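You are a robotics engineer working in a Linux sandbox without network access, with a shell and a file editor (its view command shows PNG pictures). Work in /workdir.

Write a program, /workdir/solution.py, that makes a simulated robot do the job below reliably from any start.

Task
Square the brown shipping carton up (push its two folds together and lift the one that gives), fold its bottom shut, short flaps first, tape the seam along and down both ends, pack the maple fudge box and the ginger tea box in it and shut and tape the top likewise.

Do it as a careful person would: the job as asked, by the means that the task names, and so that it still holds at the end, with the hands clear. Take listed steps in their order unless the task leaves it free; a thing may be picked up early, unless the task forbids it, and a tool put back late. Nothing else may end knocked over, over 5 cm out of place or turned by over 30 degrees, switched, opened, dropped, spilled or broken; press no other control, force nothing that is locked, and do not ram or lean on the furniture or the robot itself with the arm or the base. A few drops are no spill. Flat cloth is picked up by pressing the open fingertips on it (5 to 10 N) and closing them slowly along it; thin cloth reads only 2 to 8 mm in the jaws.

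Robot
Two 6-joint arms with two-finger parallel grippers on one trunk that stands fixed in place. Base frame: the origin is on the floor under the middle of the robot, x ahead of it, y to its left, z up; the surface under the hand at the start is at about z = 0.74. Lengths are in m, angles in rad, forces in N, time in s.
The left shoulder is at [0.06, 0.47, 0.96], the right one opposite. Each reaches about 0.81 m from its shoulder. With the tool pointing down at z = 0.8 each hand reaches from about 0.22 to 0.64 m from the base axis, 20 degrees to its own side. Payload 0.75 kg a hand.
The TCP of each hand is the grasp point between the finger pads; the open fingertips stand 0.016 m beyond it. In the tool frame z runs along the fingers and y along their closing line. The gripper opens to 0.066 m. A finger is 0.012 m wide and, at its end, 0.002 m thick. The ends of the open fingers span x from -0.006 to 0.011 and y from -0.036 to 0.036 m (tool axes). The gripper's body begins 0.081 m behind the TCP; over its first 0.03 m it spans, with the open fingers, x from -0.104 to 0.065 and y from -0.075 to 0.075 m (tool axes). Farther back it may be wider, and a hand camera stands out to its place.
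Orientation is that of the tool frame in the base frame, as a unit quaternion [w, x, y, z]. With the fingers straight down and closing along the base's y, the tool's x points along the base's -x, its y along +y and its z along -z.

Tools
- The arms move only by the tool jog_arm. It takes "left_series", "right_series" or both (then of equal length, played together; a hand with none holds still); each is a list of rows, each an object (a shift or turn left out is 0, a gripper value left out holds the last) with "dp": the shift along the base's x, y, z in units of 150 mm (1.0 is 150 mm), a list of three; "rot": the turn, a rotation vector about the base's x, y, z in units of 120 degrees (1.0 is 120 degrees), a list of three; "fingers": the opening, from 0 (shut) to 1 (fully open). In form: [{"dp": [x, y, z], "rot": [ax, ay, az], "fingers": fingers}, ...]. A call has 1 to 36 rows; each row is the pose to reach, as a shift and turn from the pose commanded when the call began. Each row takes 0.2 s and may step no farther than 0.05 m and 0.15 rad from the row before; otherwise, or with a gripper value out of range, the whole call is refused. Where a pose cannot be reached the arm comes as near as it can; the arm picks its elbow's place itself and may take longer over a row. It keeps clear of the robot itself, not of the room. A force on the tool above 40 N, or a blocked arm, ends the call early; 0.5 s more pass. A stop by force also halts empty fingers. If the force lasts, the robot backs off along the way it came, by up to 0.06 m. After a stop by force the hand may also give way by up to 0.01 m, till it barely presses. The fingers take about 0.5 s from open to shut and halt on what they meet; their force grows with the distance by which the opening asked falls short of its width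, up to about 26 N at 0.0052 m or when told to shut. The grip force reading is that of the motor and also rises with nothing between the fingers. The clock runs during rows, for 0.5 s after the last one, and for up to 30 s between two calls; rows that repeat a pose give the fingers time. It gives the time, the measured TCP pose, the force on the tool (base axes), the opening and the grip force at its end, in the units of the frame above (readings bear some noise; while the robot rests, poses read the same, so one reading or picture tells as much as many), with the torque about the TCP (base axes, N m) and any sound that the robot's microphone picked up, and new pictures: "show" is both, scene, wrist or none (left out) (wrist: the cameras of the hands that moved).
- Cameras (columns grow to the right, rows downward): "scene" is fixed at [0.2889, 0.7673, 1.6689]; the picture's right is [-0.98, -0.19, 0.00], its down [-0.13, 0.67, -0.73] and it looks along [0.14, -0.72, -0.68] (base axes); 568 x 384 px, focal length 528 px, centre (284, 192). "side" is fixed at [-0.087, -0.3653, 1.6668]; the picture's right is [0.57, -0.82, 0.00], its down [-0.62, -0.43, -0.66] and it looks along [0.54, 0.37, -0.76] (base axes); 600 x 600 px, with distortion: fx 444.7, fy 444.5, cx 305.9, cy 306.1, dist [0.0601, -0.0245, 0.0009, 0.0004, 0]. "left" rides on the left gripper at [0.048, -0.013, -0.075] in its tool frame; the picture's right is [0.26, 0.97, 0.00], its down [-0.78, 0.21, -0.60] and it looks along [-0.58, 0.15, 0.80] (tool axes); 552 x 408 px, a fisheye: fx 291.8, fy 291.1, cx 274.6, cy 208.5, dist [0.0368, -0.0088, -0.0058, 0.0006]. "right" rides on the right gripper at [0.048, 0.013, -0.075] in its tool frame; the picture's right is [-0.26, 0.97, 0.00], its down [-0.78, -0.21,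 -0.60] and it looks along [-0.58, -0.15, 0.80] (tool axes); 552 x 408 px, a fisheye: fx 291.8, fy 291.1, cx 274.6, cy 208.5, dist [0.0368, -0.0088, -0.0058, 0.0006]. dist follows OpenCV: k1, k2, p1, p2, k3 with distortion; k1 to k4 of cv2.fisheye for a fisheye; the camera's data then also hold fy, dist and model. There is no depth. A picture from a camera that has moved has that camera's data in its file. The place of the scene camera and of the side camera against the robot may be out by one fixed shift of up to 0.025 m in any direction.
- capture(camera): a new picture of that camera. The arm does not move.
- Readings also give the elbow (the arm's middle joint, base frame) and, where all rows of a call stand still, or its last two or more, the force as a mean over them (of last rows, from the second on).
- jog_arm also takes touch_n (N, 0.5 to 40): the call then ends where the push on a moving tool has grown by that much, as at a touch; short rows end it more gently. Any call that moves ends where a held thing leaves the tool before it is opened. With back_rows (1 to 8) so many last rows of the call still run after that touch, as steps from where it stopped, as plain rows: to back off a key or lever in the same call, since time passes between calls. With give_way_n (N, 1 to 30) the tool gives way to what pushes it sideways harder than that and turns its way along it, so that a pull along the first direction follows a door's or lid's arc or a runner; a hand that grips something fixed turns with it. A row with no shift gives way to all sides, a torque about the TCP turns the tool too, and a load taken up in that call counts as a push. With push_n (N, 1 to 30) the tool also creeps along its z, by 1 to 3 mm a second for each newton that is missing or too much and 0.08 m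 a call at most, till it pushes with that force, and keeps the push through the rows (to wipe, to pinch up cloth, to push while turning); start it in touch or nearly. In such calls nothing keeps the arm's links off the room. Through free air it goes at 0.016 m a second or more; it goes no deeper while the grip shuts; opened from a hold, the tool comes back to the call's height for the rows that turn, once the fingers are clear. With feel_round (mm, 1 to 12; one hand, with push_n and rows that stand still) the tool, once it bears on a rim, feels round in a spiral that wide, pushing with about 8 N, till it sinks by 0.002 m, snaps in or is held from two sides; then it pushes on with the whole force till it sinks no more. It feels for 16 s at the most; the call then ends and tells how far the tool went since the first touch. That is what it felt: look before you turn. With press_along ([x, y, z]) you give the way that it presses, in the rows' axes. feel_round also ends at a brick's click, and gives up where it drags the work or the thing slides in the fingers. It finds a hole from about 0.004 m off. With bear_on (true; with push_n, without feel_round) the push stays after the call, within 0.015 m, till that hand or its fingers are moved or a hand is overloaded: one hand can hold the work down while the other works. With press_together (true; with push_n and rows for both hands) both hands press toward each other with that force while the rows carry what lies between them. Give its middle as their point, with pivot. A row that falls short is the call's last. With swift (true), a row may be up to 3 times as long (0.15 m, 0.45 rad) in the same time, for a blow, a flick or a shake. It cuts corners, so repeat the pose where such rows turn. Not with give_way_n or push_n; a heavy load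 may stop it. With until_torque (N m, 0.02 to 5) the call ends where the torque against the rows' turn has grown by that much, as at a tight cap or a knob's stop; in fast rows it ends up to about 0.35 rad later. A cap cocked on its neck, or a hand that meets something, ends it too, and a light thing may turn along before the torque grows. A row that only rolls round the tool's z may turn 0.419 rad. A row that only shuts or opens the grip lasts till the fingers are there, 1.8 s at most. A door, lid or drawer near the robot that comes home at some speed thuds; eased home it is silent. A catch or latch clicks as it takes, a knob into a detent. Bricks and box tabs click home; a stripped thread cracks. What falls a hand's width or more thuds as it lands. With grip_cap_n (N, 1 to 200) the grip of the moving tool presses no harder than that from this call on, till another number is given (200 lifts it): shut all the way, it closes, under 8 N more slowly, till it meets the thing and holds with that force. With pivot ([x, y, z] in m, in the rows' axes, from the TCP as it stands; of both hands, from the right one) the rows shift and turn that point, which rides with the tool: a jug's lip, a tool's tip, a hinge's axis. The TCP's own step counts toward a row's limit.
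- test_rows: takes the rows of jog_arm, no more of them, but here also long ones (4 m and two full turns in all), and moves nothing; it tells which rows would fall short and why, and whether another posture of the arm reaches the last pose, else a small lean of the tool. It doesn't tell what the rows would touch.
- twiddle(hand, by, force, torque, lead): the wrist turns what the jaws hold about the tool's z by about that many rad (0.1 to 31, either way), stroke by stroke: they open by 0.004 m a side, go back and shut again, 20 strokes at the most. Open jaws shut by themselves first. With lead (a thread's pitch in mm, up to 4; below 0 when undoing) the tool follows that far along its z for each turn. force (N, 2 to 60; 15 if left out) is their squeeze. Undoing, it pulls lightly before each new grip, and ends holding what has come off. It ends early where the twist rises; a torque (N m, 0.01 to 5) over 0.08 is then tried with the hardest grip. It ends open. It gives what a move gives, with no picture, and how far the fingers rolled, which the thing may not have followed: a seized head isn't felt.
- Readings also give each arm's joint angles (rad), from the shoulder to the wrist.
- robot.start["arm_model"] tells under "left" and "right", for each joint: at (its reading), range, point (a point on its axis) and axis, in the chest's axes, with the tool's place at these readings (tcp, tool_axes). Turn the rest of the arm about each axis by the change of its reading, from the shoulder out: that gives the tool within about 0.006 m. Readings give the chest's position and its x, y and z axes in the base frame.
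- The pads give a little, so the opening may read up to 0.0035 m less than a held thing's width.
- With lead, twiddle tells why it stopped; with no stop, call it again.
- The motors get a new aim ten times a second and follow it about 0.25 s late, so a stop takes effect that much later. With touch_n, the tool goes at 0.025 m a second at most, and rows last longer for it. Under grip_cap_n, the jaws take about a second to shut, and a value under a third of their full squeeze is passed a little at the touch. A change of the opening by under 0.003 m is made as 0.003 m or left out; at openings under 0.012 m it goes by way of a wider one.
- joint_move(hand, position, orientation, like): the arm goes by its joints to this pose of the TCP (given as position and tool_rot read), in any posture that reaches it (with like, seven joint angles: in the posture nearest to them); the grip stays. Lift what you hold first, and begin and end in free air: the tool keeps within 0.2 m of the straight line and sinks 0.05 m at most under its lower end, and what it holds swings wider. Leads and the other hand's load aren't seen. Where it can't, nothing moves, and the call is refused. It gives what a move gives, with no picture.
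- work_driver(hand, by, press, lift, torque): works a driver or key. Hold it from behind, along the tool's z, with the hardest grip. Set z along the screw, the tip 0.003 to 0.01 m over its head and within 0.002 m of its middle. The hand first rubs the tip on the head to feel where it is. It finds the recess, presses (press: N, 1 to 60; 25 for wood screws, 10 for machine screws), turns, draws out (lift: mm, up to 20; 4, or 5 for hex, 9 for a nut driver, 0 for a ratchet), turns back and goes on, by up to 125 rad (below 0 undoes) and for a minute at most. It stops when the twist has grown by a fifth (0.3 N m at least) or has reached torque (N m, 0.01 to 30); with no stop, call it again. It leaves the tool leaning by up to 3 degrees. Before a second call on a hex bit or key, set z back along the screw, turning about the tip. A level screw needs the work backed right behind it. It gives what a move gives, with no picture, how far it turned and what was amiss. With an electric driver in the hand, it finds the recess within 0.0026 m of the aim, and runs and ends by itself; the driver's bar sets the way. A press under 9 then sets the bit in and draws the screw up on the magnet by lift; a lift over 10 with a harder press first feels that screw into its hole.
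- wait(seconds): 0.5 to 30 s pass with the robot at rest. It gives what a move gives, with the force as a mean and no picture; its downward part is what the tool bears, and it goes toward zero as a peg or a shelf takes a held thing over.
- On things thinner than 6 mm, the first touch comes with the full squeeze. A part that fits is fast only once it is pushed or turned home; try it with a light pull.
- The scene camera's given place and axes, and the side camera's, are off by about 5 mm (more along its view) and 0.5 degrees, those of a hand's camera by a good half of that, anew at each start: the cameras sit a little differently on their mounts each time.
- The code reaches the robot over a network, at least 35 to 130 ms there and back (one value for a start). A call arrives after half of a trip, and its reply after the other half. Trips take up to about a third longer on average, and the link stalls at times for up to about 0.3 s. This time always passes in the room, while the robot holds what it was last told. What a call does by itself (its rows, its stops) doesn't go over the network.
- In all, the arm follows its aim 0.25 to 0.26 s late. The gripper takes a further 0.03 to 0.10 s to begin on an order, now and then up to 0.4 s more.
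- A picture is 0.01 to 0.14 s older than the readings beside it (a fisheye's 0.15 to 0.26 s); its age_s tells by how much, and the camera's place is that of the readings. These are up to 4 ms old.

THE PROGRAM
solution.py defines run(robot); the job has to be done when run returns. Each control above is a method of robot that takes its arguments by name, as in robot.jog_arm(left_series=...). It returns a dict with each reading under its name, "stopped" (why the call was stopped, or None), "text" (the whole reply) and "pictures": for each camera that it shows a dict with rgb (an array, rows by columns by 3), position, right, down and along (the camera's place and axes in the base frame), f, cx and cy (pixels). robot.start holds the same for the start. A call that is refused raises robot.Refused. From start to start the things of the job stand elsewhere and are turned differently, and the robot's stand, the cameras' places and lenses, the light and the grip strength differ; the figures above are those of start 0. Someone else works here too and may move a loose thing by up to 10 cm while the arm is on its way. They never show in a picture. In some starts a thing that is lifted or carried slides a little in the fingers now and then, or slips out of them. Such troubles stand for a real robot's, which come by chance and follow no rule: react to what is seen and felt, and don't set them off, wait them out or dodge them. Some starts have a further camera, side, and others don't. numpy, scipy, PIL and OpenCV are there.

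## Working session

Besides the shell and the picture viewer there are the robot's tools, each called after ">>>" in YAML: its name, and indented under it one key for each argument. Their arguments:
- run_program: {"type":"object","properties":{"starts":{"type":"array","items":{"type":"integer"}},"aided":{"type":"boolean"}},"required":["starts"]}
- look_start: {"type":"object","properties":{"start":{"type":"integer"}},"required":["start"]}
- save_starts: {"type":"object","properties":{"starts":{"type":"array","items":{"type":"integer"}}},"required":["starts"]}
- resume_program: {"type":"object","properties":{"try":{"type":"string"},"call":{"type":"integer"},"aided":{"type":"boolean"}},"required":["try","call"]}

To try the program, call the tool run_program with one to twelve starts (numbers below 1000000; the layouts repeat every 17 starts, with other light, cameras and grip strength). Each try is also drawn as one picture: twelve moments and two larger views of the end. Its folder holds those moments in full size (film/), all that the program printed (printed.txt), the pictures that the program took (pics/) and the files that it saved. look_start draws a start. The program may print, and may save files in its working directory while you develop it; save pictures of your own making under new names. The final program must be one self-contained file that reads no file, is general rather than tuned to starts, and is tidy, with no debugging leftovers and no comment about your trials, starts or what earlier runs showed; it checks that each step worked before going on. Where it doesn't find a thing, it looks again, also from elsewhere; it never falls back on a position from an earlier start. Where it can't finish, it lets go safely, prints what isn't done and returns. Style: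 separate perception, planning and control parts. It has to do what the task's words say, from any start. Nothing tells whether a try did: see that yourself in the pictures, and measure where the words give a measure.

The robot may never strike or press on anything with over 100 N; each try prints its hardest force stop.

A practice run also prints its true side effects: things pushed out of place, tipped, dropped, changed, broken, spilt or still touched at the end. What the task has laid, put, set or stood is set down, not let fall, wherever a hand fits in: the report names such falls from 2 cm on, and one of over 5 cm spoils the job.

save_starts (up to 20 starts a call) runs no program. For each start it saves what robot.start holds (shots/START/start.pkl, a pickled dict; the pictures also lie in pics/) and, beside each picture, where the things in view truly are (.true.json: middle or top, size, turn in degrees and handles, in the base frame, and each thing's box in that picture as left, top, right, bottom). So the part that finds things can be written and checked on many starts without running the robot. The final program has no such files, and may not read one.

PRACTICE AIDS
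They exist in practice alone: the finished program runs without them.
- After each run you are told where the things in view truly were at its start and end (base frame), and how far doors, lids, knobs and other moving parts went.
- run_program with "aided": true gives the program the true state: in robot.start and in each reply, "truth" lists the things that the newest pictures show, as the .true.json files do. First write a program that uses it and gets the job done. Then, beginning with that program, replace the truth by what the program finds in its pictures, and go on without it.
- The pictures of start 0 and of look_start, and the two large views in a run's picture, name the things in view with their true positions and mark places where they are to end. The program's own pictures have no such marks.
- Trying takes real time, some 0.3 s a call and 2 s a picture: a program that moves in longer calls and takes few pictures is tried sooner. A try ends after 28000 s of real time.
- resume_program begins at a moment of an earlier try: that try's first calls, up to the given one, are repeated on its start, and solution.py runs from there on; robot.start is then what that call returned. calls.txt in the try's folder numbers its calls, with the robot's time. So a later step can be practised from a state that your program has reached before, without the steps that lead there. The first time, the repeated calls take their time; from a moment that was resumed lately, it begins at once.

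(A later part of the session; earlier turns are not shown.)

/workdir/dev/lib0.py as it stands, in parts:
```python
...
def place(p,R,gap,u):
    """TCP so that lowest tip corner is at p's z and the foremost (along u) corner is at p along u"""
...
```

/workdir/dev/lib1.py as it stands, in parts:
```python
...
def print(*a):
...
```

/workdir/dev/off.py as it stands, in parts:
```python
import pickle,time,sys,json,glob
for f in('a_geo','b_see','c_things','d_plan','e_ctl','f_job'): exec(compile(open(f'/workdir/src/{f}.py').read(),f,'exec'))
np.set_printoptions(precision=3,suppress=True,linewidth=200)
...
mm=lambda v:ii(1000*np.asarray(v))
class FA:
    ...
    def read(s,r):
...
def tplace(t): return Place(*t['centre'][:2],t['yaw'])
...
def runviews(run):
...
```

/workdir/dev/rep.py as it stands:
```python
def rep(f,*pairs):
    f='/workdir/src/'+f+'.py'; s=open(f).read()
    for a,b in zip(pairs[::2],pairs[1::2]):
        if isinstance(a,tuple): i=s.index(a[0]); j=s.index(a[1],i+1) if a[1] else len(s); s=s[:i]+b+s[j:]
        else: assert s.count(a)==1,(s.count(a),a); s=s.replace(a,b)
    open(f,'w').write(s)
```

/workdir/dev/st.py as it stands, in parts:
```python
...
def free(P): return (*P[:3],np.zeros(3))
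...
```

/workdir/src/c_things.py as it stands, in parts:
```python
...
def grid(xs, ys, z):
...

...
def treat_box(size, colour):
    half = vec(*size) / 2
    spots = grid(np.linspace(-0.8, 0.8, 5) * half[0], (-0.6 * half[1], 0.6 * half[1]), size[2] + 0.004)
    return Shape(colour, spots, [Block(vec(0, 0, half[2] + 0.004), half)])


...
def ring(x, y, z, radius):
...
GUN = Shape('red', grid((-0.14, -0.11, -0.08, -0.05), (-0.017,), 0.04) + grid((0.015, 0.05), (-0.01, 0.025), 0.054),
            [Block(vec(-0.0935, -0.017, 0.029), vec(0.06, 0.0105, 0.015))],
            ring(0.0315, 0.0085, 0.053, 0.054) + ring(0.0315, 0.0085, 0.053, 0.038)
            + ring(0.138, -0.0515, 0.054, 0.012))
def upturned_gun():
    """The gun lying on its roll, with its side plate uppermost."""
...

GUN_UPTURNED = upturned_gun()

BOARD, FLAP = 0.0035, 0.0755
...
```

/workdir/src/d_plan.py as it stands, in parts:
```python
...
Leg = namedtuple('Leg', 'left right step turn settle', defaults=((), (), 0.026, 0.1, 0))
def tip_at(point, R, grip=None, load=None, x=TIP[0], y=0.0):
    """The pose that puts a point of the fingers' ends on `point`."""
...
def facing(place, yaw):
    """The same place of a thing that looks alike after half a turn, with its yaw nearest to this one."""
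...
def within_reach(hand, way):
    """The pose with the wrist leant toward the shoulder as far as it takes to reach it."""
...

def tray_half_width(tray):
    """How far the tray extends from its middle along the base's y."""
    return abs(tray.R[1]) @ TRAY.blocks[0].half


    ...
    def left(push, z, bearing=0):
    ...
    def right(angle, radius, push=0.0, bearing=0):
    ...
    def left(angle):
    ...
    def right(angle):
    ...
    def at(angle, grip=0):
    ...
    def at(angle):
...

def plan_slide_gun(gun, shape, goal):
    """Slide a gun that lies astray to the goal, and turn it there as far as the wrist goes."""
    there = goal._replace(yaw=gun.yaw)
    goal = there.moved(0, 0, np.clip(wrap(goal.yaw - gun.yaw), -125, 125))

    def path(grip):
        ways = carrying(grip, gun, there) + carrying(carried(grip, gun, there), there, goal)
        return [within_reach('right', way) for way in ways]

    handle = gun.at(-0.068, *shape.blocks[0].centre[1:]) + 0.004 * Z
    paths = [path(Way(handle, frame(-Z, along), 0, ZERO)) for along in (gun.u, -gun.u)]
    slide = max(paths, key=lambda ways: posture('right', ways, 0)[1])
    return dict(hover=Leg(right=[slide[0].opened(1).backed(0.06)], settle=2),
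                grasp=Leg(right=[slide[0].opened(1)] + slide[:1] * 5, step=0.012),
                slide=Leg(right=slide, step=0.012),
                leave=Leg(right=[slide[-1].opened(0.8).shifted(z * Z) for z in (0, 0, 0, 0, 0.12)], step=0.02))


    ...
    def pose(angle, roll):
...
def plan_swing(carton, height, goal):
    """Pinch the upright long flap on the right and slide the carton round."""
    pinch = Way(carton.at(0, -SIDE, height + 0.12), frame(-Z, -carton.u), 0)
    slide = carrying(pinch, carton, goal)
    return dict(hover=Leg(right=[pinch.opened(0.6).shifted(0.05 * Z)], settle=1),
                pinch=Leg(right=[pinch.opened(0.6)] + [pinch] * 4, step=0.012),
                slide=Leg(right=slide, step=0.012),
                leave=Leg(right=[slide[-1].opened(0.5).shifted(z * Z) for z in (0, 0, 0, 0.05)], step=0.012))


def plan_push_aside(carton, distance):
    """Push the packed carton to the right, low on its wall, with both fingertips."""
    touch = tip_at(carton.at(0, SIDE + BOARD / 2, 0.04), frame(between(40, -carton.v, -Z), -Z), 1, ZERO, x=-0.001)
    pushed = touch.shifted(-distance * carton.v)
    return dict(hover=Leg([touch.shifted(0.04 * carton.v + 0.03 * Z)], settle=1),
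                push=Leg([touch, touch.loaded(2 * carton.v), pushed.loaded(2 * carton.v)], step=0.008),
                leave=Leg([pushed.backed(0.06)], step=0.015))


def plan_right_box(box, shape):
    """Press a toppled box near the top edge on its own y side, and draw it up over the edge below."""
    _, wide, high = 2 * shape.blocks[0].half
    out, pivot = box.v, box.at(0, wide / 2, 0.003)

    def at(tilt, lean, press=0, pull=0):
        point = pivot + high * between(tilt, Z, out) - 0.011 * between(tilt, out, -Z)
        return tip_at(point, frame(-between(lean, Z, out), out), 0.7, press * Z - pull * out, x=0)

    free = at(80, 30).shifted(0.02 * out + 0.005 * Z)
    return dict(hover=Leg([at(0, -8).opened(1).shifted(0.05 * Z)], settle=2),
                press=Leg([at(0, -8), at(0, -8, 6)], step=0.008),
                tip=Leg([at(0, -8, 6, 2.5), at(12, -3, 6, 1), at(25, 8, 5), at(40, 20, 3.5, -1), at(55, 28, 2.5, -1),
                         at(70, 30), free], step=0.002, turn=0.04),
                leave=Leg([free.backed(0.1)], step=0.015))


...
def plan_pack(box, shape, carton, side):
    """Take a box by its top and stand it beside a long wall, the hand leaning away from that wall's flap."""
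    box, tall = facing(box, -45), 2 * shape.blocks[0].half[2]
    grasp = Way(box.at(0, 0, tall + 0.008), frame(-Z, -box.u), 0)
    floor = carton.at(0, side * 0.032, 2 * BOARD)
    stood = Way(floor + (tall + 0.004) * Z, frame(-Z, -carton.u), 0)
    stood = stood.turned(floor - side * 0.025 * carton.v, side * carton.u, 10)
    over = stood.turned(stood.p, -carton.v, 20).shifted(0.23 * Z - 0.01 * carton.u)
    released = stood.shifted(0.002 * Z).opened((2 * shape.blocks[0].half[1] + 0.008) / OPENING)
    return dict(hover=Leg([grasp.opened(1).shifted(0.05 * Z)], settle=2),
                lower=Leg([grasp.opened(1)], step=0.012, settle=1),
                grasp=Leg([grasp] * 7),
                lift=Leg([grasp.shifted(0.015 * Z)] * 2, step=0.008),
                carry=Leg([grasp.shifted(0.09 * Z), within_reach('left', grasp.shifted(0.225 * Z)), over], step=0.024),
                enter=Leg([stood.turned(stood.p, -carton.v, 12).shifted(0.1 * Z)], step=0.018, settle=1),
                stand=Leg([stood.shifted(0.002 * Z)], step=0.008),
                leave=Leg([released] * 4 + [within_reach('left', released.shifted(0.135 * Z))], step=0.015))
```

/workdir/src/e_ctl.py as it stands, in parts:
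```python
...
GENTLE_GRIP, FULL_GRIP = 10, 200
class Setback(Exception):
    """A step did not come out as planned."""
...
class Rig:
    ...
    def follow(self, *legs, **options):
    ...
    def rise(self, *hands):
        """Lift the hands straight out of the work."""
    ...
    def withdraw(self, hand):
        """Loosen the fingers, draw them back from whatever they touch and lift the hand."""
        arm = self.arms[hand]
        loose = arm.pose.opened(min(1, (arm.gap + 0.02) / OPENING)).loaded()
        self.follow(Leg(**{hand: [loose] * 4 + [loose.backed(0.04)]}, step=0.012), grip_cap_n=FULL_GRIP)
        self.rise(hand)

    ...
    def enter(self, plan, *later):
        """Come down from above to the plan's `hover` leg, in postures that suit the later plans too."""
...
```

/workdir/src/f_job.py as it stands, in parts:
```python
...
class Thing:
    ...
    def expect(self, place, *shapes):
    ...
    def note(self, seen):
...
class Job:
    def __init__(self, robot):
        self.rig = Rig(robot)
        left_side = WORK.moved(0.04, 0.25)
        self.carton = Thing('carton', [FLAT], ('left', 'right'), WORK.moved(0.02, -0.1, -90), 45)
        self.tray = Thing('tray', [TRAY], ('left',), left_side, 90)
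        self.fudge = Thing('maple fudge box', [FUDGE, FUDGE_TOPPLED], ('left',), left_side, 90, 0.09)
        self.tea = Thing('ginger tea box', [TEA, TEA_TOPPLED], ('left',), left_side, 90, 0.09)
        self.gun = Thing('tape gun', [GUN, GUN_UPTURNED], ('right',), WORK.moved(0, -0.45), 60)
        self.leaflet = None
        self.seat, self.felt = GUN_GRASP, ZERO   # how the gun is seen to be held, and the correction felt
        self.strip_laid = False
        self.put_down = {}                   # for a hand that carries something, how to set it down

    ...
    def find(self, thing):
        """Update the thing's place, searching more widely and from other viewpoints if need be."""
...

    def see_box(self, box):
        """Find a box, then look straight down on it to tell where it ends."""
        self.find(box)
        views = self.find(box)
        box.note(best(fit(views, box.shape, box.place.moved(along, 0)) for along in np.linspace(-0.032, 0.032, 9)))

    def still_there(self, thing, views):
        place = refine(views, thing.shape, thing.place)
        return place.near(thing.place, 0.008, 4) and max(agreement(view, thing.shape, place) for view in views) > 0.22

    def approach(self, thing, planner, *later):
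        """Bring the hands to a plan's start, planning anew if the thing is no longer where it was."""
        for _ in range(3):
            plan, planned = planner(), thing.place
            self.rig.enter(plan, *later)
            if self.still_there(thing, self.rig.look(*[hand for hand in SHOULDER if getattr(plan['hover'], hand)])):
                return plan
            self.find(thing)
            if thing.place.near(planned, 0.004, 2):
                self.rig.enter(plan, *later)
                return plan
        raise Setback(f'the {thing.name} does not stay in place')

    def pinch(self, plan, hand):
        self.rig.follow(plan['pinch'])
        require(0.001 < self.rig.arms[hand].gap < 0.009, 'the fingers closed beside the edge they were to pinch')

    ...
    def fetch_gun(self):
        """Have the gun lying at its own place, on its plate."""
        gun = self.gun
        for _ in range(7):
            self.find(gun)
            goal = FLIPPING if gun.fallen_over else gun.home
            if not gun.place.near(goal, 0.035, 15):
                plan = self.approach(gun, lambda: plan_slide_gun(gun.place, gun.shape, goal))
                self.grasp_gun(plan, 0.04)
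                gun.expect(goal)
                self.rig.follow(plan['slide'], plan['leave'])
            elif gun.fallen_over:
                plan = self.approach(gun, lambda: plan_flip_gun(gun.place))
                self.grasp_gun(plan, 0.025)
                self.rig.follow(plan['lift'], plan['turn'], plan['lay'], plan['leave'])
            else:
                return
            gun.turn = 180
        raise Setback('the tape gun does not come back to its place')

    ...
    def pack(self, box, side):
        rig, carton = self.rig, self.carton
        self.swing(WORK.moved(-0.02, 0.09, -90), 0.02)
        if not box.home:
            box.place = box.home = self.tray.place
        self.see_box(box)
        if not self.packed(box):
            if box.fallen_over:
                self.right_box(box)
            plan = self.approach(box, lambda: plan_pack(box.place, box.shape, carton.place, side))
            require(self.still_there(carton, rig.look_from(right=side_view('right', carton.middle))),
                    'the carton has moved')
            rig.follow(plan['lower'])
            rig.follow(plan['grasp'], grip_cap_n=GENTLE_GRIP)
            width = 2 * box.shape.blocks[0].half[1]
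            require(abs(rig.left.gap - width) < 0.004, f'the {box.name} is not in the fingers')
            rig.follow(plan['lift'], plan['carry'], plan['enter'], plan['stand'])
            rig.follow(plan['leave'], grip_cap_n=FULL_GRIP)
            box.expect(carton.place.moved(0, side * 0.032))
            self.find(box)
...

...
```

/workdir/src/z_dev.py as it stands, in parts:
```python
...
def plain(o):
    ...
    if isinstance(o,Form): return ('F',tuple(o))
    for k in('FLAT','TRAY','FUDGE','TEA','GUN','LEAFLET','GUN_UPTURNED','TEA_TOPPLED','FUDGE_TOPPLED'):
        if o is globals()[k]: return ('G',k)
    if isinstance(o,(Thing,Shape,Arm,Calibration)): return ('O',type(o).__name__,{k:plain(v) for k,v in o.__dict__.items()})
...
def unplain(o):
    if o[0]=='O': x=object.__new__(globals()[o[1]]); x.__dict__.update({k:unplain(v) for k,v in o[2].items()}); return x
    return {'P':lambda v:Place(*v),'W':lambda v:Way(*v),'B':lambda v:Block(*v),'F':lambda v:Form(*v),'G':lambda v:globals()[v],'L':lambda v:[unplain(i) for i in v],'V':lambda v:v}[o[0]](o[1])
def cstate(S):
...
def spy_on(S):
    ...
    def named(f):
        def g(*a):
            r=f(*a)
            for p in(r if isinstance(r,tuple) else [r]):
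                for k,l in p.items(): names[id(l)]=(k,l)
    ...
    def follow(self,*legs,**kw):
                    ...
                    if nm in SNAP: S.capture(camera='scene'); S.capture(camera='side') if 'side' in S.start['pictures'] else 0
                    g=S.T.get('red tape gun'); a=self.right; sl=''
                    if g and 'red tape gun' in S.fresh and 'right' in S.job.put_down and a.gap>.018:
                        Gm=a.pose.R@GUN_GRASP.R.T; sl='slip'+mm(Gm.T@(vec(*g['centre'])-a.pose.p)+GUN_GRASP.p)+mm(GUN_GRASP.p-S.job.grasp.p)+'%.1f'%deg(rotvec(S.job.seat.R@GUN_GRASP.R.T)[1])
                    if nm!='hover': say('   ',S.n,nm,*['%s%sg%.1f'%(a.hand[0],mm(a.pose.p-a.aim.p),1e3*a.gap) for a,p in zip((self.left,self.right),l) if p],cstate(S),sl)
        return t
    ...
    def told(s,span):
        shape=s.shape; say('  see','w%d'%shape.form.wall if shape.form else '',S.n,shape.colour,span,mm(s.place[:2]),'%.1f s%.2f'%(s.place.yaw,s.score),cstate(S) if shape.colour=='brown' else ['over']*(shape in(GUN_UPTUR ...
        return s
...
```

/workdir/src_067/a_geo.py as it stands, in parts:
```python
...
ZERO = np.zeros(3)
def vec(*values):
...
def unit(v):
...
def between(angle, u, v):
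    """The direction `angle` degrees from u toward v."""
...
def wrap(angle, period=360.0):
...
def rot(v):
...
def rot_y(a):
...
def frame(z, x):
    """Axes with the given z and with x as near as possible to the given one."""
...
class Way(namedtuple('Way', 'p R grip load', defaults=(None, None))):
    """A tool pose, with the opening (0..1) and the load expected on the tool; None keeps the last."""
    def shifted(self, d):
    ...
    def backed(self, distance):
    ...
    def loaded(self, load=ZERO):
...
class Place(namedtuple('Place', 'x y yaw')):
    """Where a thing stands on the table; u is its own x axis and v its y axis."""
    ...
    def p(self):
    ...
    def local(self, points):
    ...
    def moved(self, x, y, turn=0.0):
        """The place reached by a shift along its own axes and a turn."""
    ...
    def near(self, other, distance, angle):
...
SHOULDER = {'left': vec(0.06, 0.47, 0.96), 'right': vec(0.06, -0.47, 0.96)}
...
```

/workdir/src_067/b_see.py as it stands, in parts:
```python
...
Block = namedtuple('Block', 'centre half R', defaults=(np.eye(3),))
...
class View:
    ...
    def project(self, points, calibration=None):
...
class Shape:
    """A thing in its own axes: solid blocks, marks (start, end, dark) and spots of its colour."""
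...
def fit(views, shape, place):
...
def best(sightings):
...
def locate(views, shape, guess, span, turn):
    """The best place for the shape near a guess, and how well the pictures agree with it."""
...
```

View /workdir/v/a.png

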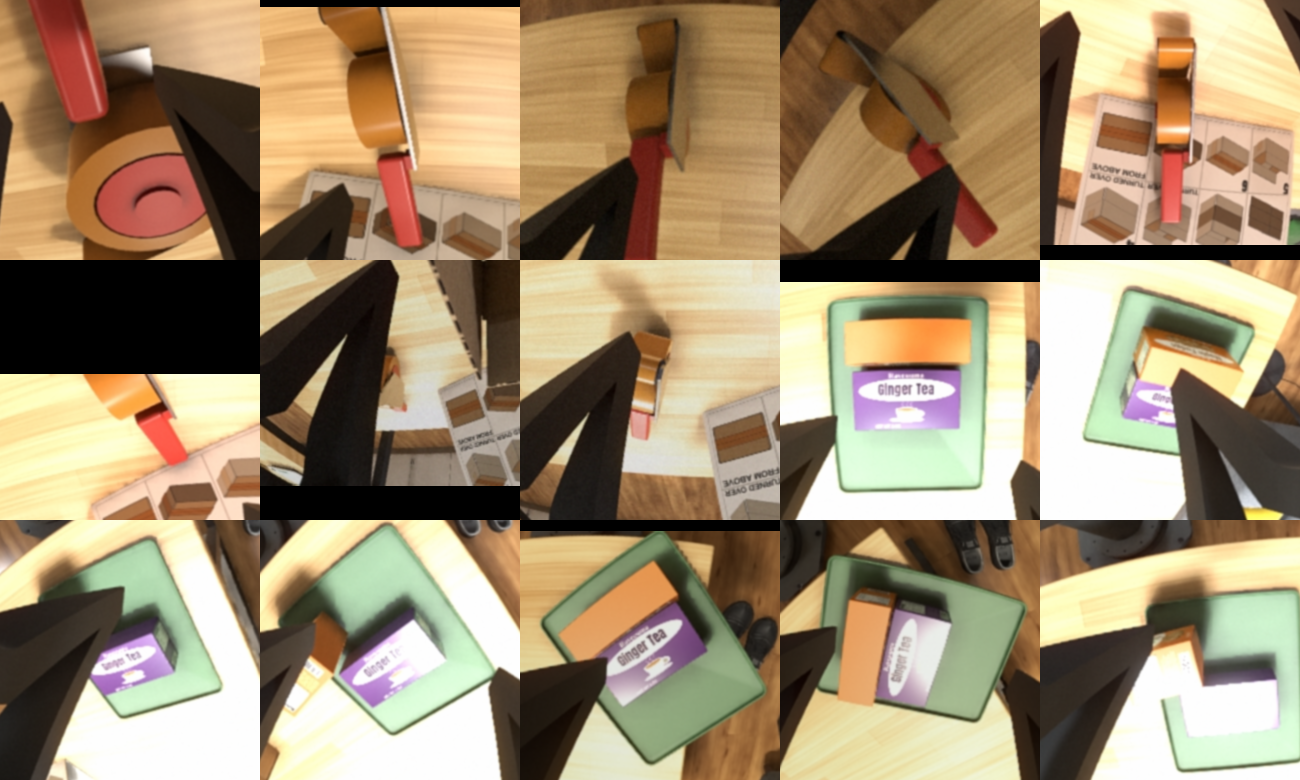

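```bash
cd /workdir/dev; cat > ed.py <<'E'
from rep import rep
rep('c_things',
"GUN_UPTURNED = upturned_gun()\n",
'''def gun_on_edge(pitch):
    """The gun standing on the rim of its roll, about that roll, with its plate on the y side."""
    R = rot_y(rad(pitch)) @ rot(X * rad(90))

    def placed(points):
        return (np.array(points) - (0.0315, 0.0085, 0.029)) @ R.T + 0.054 * Z

    rims = [(*placed(mark[:2]), False) for z in (0.005, 0.053) for mark in ring(0.0315, 0.0085, z, 0.054)]
    plate = placed([(-0.045, -0.035, 0), (0.136, -0.061, 0)])
    centre, half, _ = GUN.blocks[0]
    return Shape('red', placed(grid((-0.14, -0.11, -0.08, -0.05), (-0.017,), 0.029)), [Block(placed(centre), half, R)],
                 [mark for mark in rims if mark[0][2] > 0.06] + [(*plate, False)])


GUN_UPTURNED, GUNS_ON_EDGE = upturned_gun(), [gun_on_edge(pitch) for pitch in range(-22, 60, 11)]
''',
"grid(np.linspace(-0.8, 0.8, 5) * half[0], (-0.6 * half[1], 0.6 * half[1]), size[2] + 0.004)",
"grid(np.linspace(-0.8, 0.8, 4) * half[0], (0.009 - half[1], half[1] - 0.009), size[2] + 0.004)")
rep('d_plan',
"def tray_half_width(",
'''def plan_stroke(hand, touch, load, shift):
    """Bring the fingertips against a thing, which bears on them with the load, and move on with it."""
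    def leg(*ways, **pace):
        return Leg(**{hand: [within_reach(hand, way) for way in ways]}, **pace)

    end = touch.shifted(shift)
    return dict(hover=leg(touch.shifted(0.04 * unit(load) + 0.03 * Z), settle=1),
                push=leg(touch.shifted(0.015 * unit(load)), touch, touch.loaded(load), end.loaded(load), step=0.008),
                leave=leg(end, end.backed(0.06), step=0.015))


def tray_half_width(''',
("    pushed = touch.shifted(-distance","def plan_right_box"),
"""    return plan_stroke('left', touch, 2 * carton.v, -distance * carton.v)


""",
"def plan_slide_gun(",
'''def plan_topple_gun(gun):
    """Push a gun that stands on edge over onto its plate."""
    touch = tip_at(gun.at(0, -0.024, 0.085), frame(between(70, gun.v, -Z), -Z), 0.6, ZERO)
    return plan_stroke('right', touch, -2 * gun.v, 0.06 * gun.v)


def plan_draw_gun(gun):
    """Press on the roll of a gun that lies too far off to be grasped, and draw it nearer."""
    out = unit((gun.p - SHOULDER['right']) * (1, 1, 0))
    touch = within_reach('right', Way(gun.at(0.03, 0, 0.069), frame(-Z, out), 0.5, ZERO))
    return plan_stroke('right', touch, 8 * Z, -0.2 * out)


def plan_slide_gun(''',
"        return tip_at(point, frame(-between(lean, Z, out), out), 0.7, press * Z - pull * out, x=0)",
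"        R = within_reach('left', tip_at(point, frame(-between(lean, Z, out), out))).R\n        return tip_at(point, R, 0.7, press * Z - pull * out, x=0)",
"    free = at(80, 30).shifted(0.02 * out + 0.005 * Z)","    free = within_reach('left', at(80, 30).shifted(0.02 * out + 0.015 * Z))",
"Leg([free.backed(0.1)], step","Leg([within_reach('left', free.shifted(0.08 * Z))], step",
"                leave=Leg([released] * 4 + [within_reach('left', released.shifted(0.135 * Z))], step=0.015))",
"                leave=Leg([released] * 4 + [within_reach('left', released.shifted(0.135 * Z))], step=0.015))\n\n\n"
'''def plan_put_back(plan, pose):
    """The leg that takes a box from this pose back to where the packing plan found it."""
    grasp, above = plan['grasp'].left[0], plan['carry'].left[1]
    clear = within_reach('left', pose.shifted((above.p - pose.p) * Z))
    return Leg([clear, above, grasp.shifted(0.09 * Z), grasp], step=0.012)''')
rep('e_ctl',"step=0.012), grip_cap_n=FULL_GRIP)\n        self.rise(hand)","step=0.012))\n        self.rise(hand)")
rep('f_job',
"[GUN, GUN_UPTURNED]","[GUN, GUN_UPTURNED, *GUNS_ON_EDGE]",
("    def see_box","    def still_there"),
'''    def see_box(self, box):
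        """Find a box, then look straight down on it until two looks agree, and tell where it ends."""
        self.find(box)
        for _ in range(3):
            before, views = box.place, self.find(box)
            if box.place.near(facing(before, box.place.yaw), 0.04, 10):
                places = [box.place.moved(along, 0) for along in np.linspace(-0.032, 0.032, 9)]
                return box.note(best(fit(views, box.shape, place) for place in places))
        raise Setback(f'the pictures of the {box.name} do not agree')

''',
"            self.find(thing)\n            if thing.place.near(planned","            (self.see_box if thing in (self.fudge, self.tea) else self.find)(thing)\n            if thing.place.near(planned",
"        self.rig.follow(plan['pinch'])","        self.rig.follow(plan['pinch'], grip_cap_n=FULL_GRIP)",
"rig.follow(plan['leave'], grip_cap_n=FULL_GRIP)","del self.put_down['left']\n            rig.follow(plan['leave'])",
"            rig.follow(plan['lift'], plan['carry'],","            self.put_down['left'] = lambda: rig.follow(plan_put_back(plan, rig.left.pose))\n            rig.follow(plan['lift'], plan['carry'],",
"""            if not gun.place.near(goal, 0.035, 15):
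""","""            if gun.shape in GUNS_ON_EDGE or norm((gun.place.at(-0.07, 0) - SHOULDER['right'])[:2]) > 0.59:
                plan = (plan_topple_gun if gun.shape in GUNS_ON_EDGE else plan_draw_gun)(gun.place)
                self.rig.enter(plan)
                self.rig.follow(plan['push'], plan['leave'])
                gun.expect(Place(*self.rig.right.pose.p[:2], gun.place.yaw))
            elif not gun.place.near(goal, 0.035, 15):
""")
rep('z_dev',"'TEA_TOPPLED','FUDGE_TOPPLED'):\n        if o is globals()[k]:","'TEA_TOPPLED','FUDGE_TOPPLED',*['GUNS_ON_EDGE[%d]'%i for i in range(len(GUNS_ON_EDGE))]):\n        if o is eval(k):","'G':lambda v:globals()[v]","'G':eval",
"            for p in(r if isinstance(r,tuple) else [r]):","            for p in([r] if isinstance(r,dict) else []):",
"['over']*(","['edge']*(shape in GUNS_ON_EDGE)+['over']*(","S.n,shape.colour,span,","S.n,shape.colour,'%.2f'%span,",
"cstate(S),sl)","cstate(S),sl,*['F%s%.0f'%(h[0],norm(S.last[h+'_force'])) for h in SHOULDER if norm(S.last.get(h+'_force',0))>24])")
E
python3 ed.py; cat > g4.py <<'E'
exec(open('off.py').read())
for run,a,b in(('068_start1',312,332),('068_start5',350,404),('068_start11',268,333),('068_start15',490,529),('068_start14',255,312)):
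    V=runviews(run); o=run
    for c in [k for k in V if a<=k<=b]:
        v=V[c]; t=v.T['red tape gun']; px=v.project(vec(*t['centre']))
        if v.arm.hand=='left' or not(60<px[0]<490 and 50<px[1]<330): continue
        s=best(locate([v],sh,Place(*t['centre'][:2],0),.16,180) for sh in [GUN,GUN_UPTURNED]+GUNS_ON_EDGE)
        o+='\n  %d tilt%s %s %.2f %s'%(c,t['tilt'],([GUN,GUN_UPTURNED]+GUNS_ON_EDGE).index(s.shape),s.score,mm(tplace(t).local(s.place.p)[:2])+'%.0f'%wrap(s.place.yaw-t['yaw']))
    print(o.replace('\n',' |'))
E
time python3 g4.py
```

```text
068_start1 |  316 tilt90 9 0.70 (-74,46)149 |  319 tilt90 8 0.52 (-156,53)146 |  322 tilt90 0 0.00 (-84,27)178 |  325 tilt90 7 0.49 (-142,-13)-166 |  328 tilt90 8 0.52 (-127,54)129 |  331 tilt90 6 0.56 (36,3)0
068_start5 |  354 tilt90 3 0.40 (-58,21)-18 |  365 tilt90 8 0.40 (22,-4)1 |  368 tilt90 9 0.39 (-30,-83)-93 |  371 tilt90 8 0.64 (-65,-117)-109 |  374 tilt90 2 0.38 (-75,41)-28 |  391 tilt90 8 0.41 (22,-5)1 |  394 tilt90 9 0.43 (-28,-88)-92 |  397 tilt90 8 0.68 (-64,-117)-108 |  400 tilt90 9 0.42 (-22,66)85
068_start11 |  272 tilt90 8 0.58 (-123,43)151 |  275 tilt90 9 0.47 (18,-2)-1 |  278 tilt90 0 0.00 (-75,42)170 |  281 tilt90 9 0.67 (22,-1)0 |  291 tilt90 9 0.45 (-80,23)162 |  294 tilt90 8 0.42 (-105,24)146 |  297 tilt90 7 0.56 (-128,-4)-175 |  300 tilt90 8 0.22 (-128,36)-175 |  303 tilt90 8 0.48 (-64,24)121 |  317 tilt90 9 0.45 (-81,24)162 |  320 tilt90 8 0.42 (-107,23)147 |  323 tilt90 7 0.53 (-127,-4)-175 |  326 tilt90 8 0.28 (-138,34)-178 |  329 tilt90 8 0.48 (-63,24)122
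068_start15 |  492 tilt90 0 0.00 (-75,-20)-152 |  495 tilt90 7 0.48 (-117,11)-157 |  498 tilt90 0 0.00 (-93,-37)-152 |  501 tilt90 4 0.56 (66,11)1 |  512 tilt90 2 0.39 (-50,9)-1 |  515 tilt90 0 0.00 (-78,-34)-143 |  518 tilt90 0 0.00 (-71,-25)-149 |  521 tilt90 7 0.48 (-116,12)-158 |  524 tilt90 0 0.00 (-92,-37)-153 |  527 tilt90 4 0.55 (58,9)0
068_start14 |  258 tilt0 0 0.74 (12,2)0 |  263 tilt0 0 0.75 (13,2)-0 |  275 tilt0 0 0.74 (-2,6)0 |  288 tilt0 0 0.75 (12,3)0 |  291 tilt0 0 0.76 (11,3)0 |  296 tilt0 0 0.77 (12,3)-0 |  308 tilt176 2 0.38 (-59,-16)-29 |  311 tilt176 1 0.70 (0,3)-2
real	5m44.072s
user	5m58.464s
sys	0m6.795s
```

```bash
cd /workdir/dev; nproc; cat > g4.py <<'E'
exec(open('off.py').read())
for run,b in(('068_start1',331),('068_start5',403),('068_start11',332),('068_start15',527),('068_start11',281)):
    V=runviews(run); vs=[V[k] for k in V if b-(17 if b!=281 else 11)<=k<=b]; vs=[v for v in vs if v.arm.hand=='right']; t=vs[-1].T['red tape gun']; o='%s %d views'%(run,len(vs)); t0=time.time()
    for i,sh in enumerate([GUN,GUN_UPTURNED]+GUNS_ON_EDGE):
        s=locate(vs,sh,Place(.55,-.42,0),.25,180)
        o+=' | %d %.2f %s'%(i,s.score,mm(tplace(t).local(s.place.p)[:2])+'%.0f'%wrap(s.place.yaw-t['yaw']))
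    print(o,int(time.time()-t0),flush=True)
E
timeout 560 python3 g4.py
```

```text
2
068_start1 6 views | 0 0.28 (-171,43)-94 | 1 0.23 (-72,26)10 | 2 0.27 (-118,15)-8 | 3 0.30 (-87,12)-6 | 4 0.29 (3,6)-5 | 5 0.33 (35,4)-1 | 6 0.43 (35,3)1 | 7 0.37 (34,3)2 | 8 0.35 (33,3)4 | 9 0.33 (32,2)5 63
068_start5 6 views | 0 0.16 (-1,-15)26 | 1 0.17 (48,-19)3 | 2 0.20 (14,-9)3 | 3 0.20 (61,-8)3 | 4 0.22 (24,-9)2 | 5 0.26 (34,-4)3 | 6 0.23 (22,-4)-3 | 7 0.25 (23,-5)-1 | 8 0.32 (22,-5)1 | 9 0.24 (35,-10)-4 61
068_start11 6 views | 0 0.16 (-54,-18)164 | 1 0.24 (2,-3)8 | 2 0.25 (-31,-3)-0 | 3 0.27 (3,-3)0 | 4 0.32 (33,-2)1 | 5 0.29 (33,-2)2 | 6 0.27 (37,-2)3 | 7 0.19 (35,-2)3 | 8 0.19 (-68,24)119 | 9 0.21 (56,1)15 60
068_start15 6 views | 0 0.13 (49,26)3 | 1 0.15 (53,-1)7 | 2 0.24 (-7,11)2 | 3 0.24 (7,9)2 | 4 0.27 (45,8)1 | 5 0.13 (44,8)2 | 6 0.15 (81,7)4 | 7 0.16 (140,10)6 | 8 0.14 (26,22)-153 | 9 0.15 (-22,22)167 61
068_start11 4 views | 0 0.25 (-45,49)-3 | 1 0.26 (-74,66)55 | 2 0.22 (-113,-3)8 | 3 0.23 (-65,103)-14 | 4 0.24 (-60,-6)-1 | 5 0.24 (-60,-6)-1 | 6 0.25 (-25,-6)-1 | 7 0.30 (18,-3)2 | 8 0.31 (18,-1)0 | 9 0.38 (18,-1)-0 36
```

```bash
cd /workdir; wc src/*.py; cat dev/b.sh
```

```text
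   210    908   6711 src/a_geo.py
   320   1940  16152 src/b_see.py
   213   1545  11018 src/c_things.py
   517   3361  27614 src/d_plan.py
   214   1080   9565 src/e_ctl.py
   516   2354  25380 src/f_job.py
   130    579   8213 src/z_dev.py
  2120  11767 104653 total
#!/bin/bash
# b.sh LAST [try call] : practice build (env SNAP="leg leg" = legs after which fixed cameras are captured)
cd /workdir/src; R=None; [ -n "$2" ] && R="('$2',$3)"
( cat [a-f]_*.py z_dev.py $EXTRA; echo "ATTEMPTS=${ATT:-3}; LAST=$1; RESUME=$R; SNAP='$SNAP'.split(); FINE='$FINE'.split()" ) > ../solution.py; python3 -m py_compile ../solution.py && echo built $(date +%T)
```

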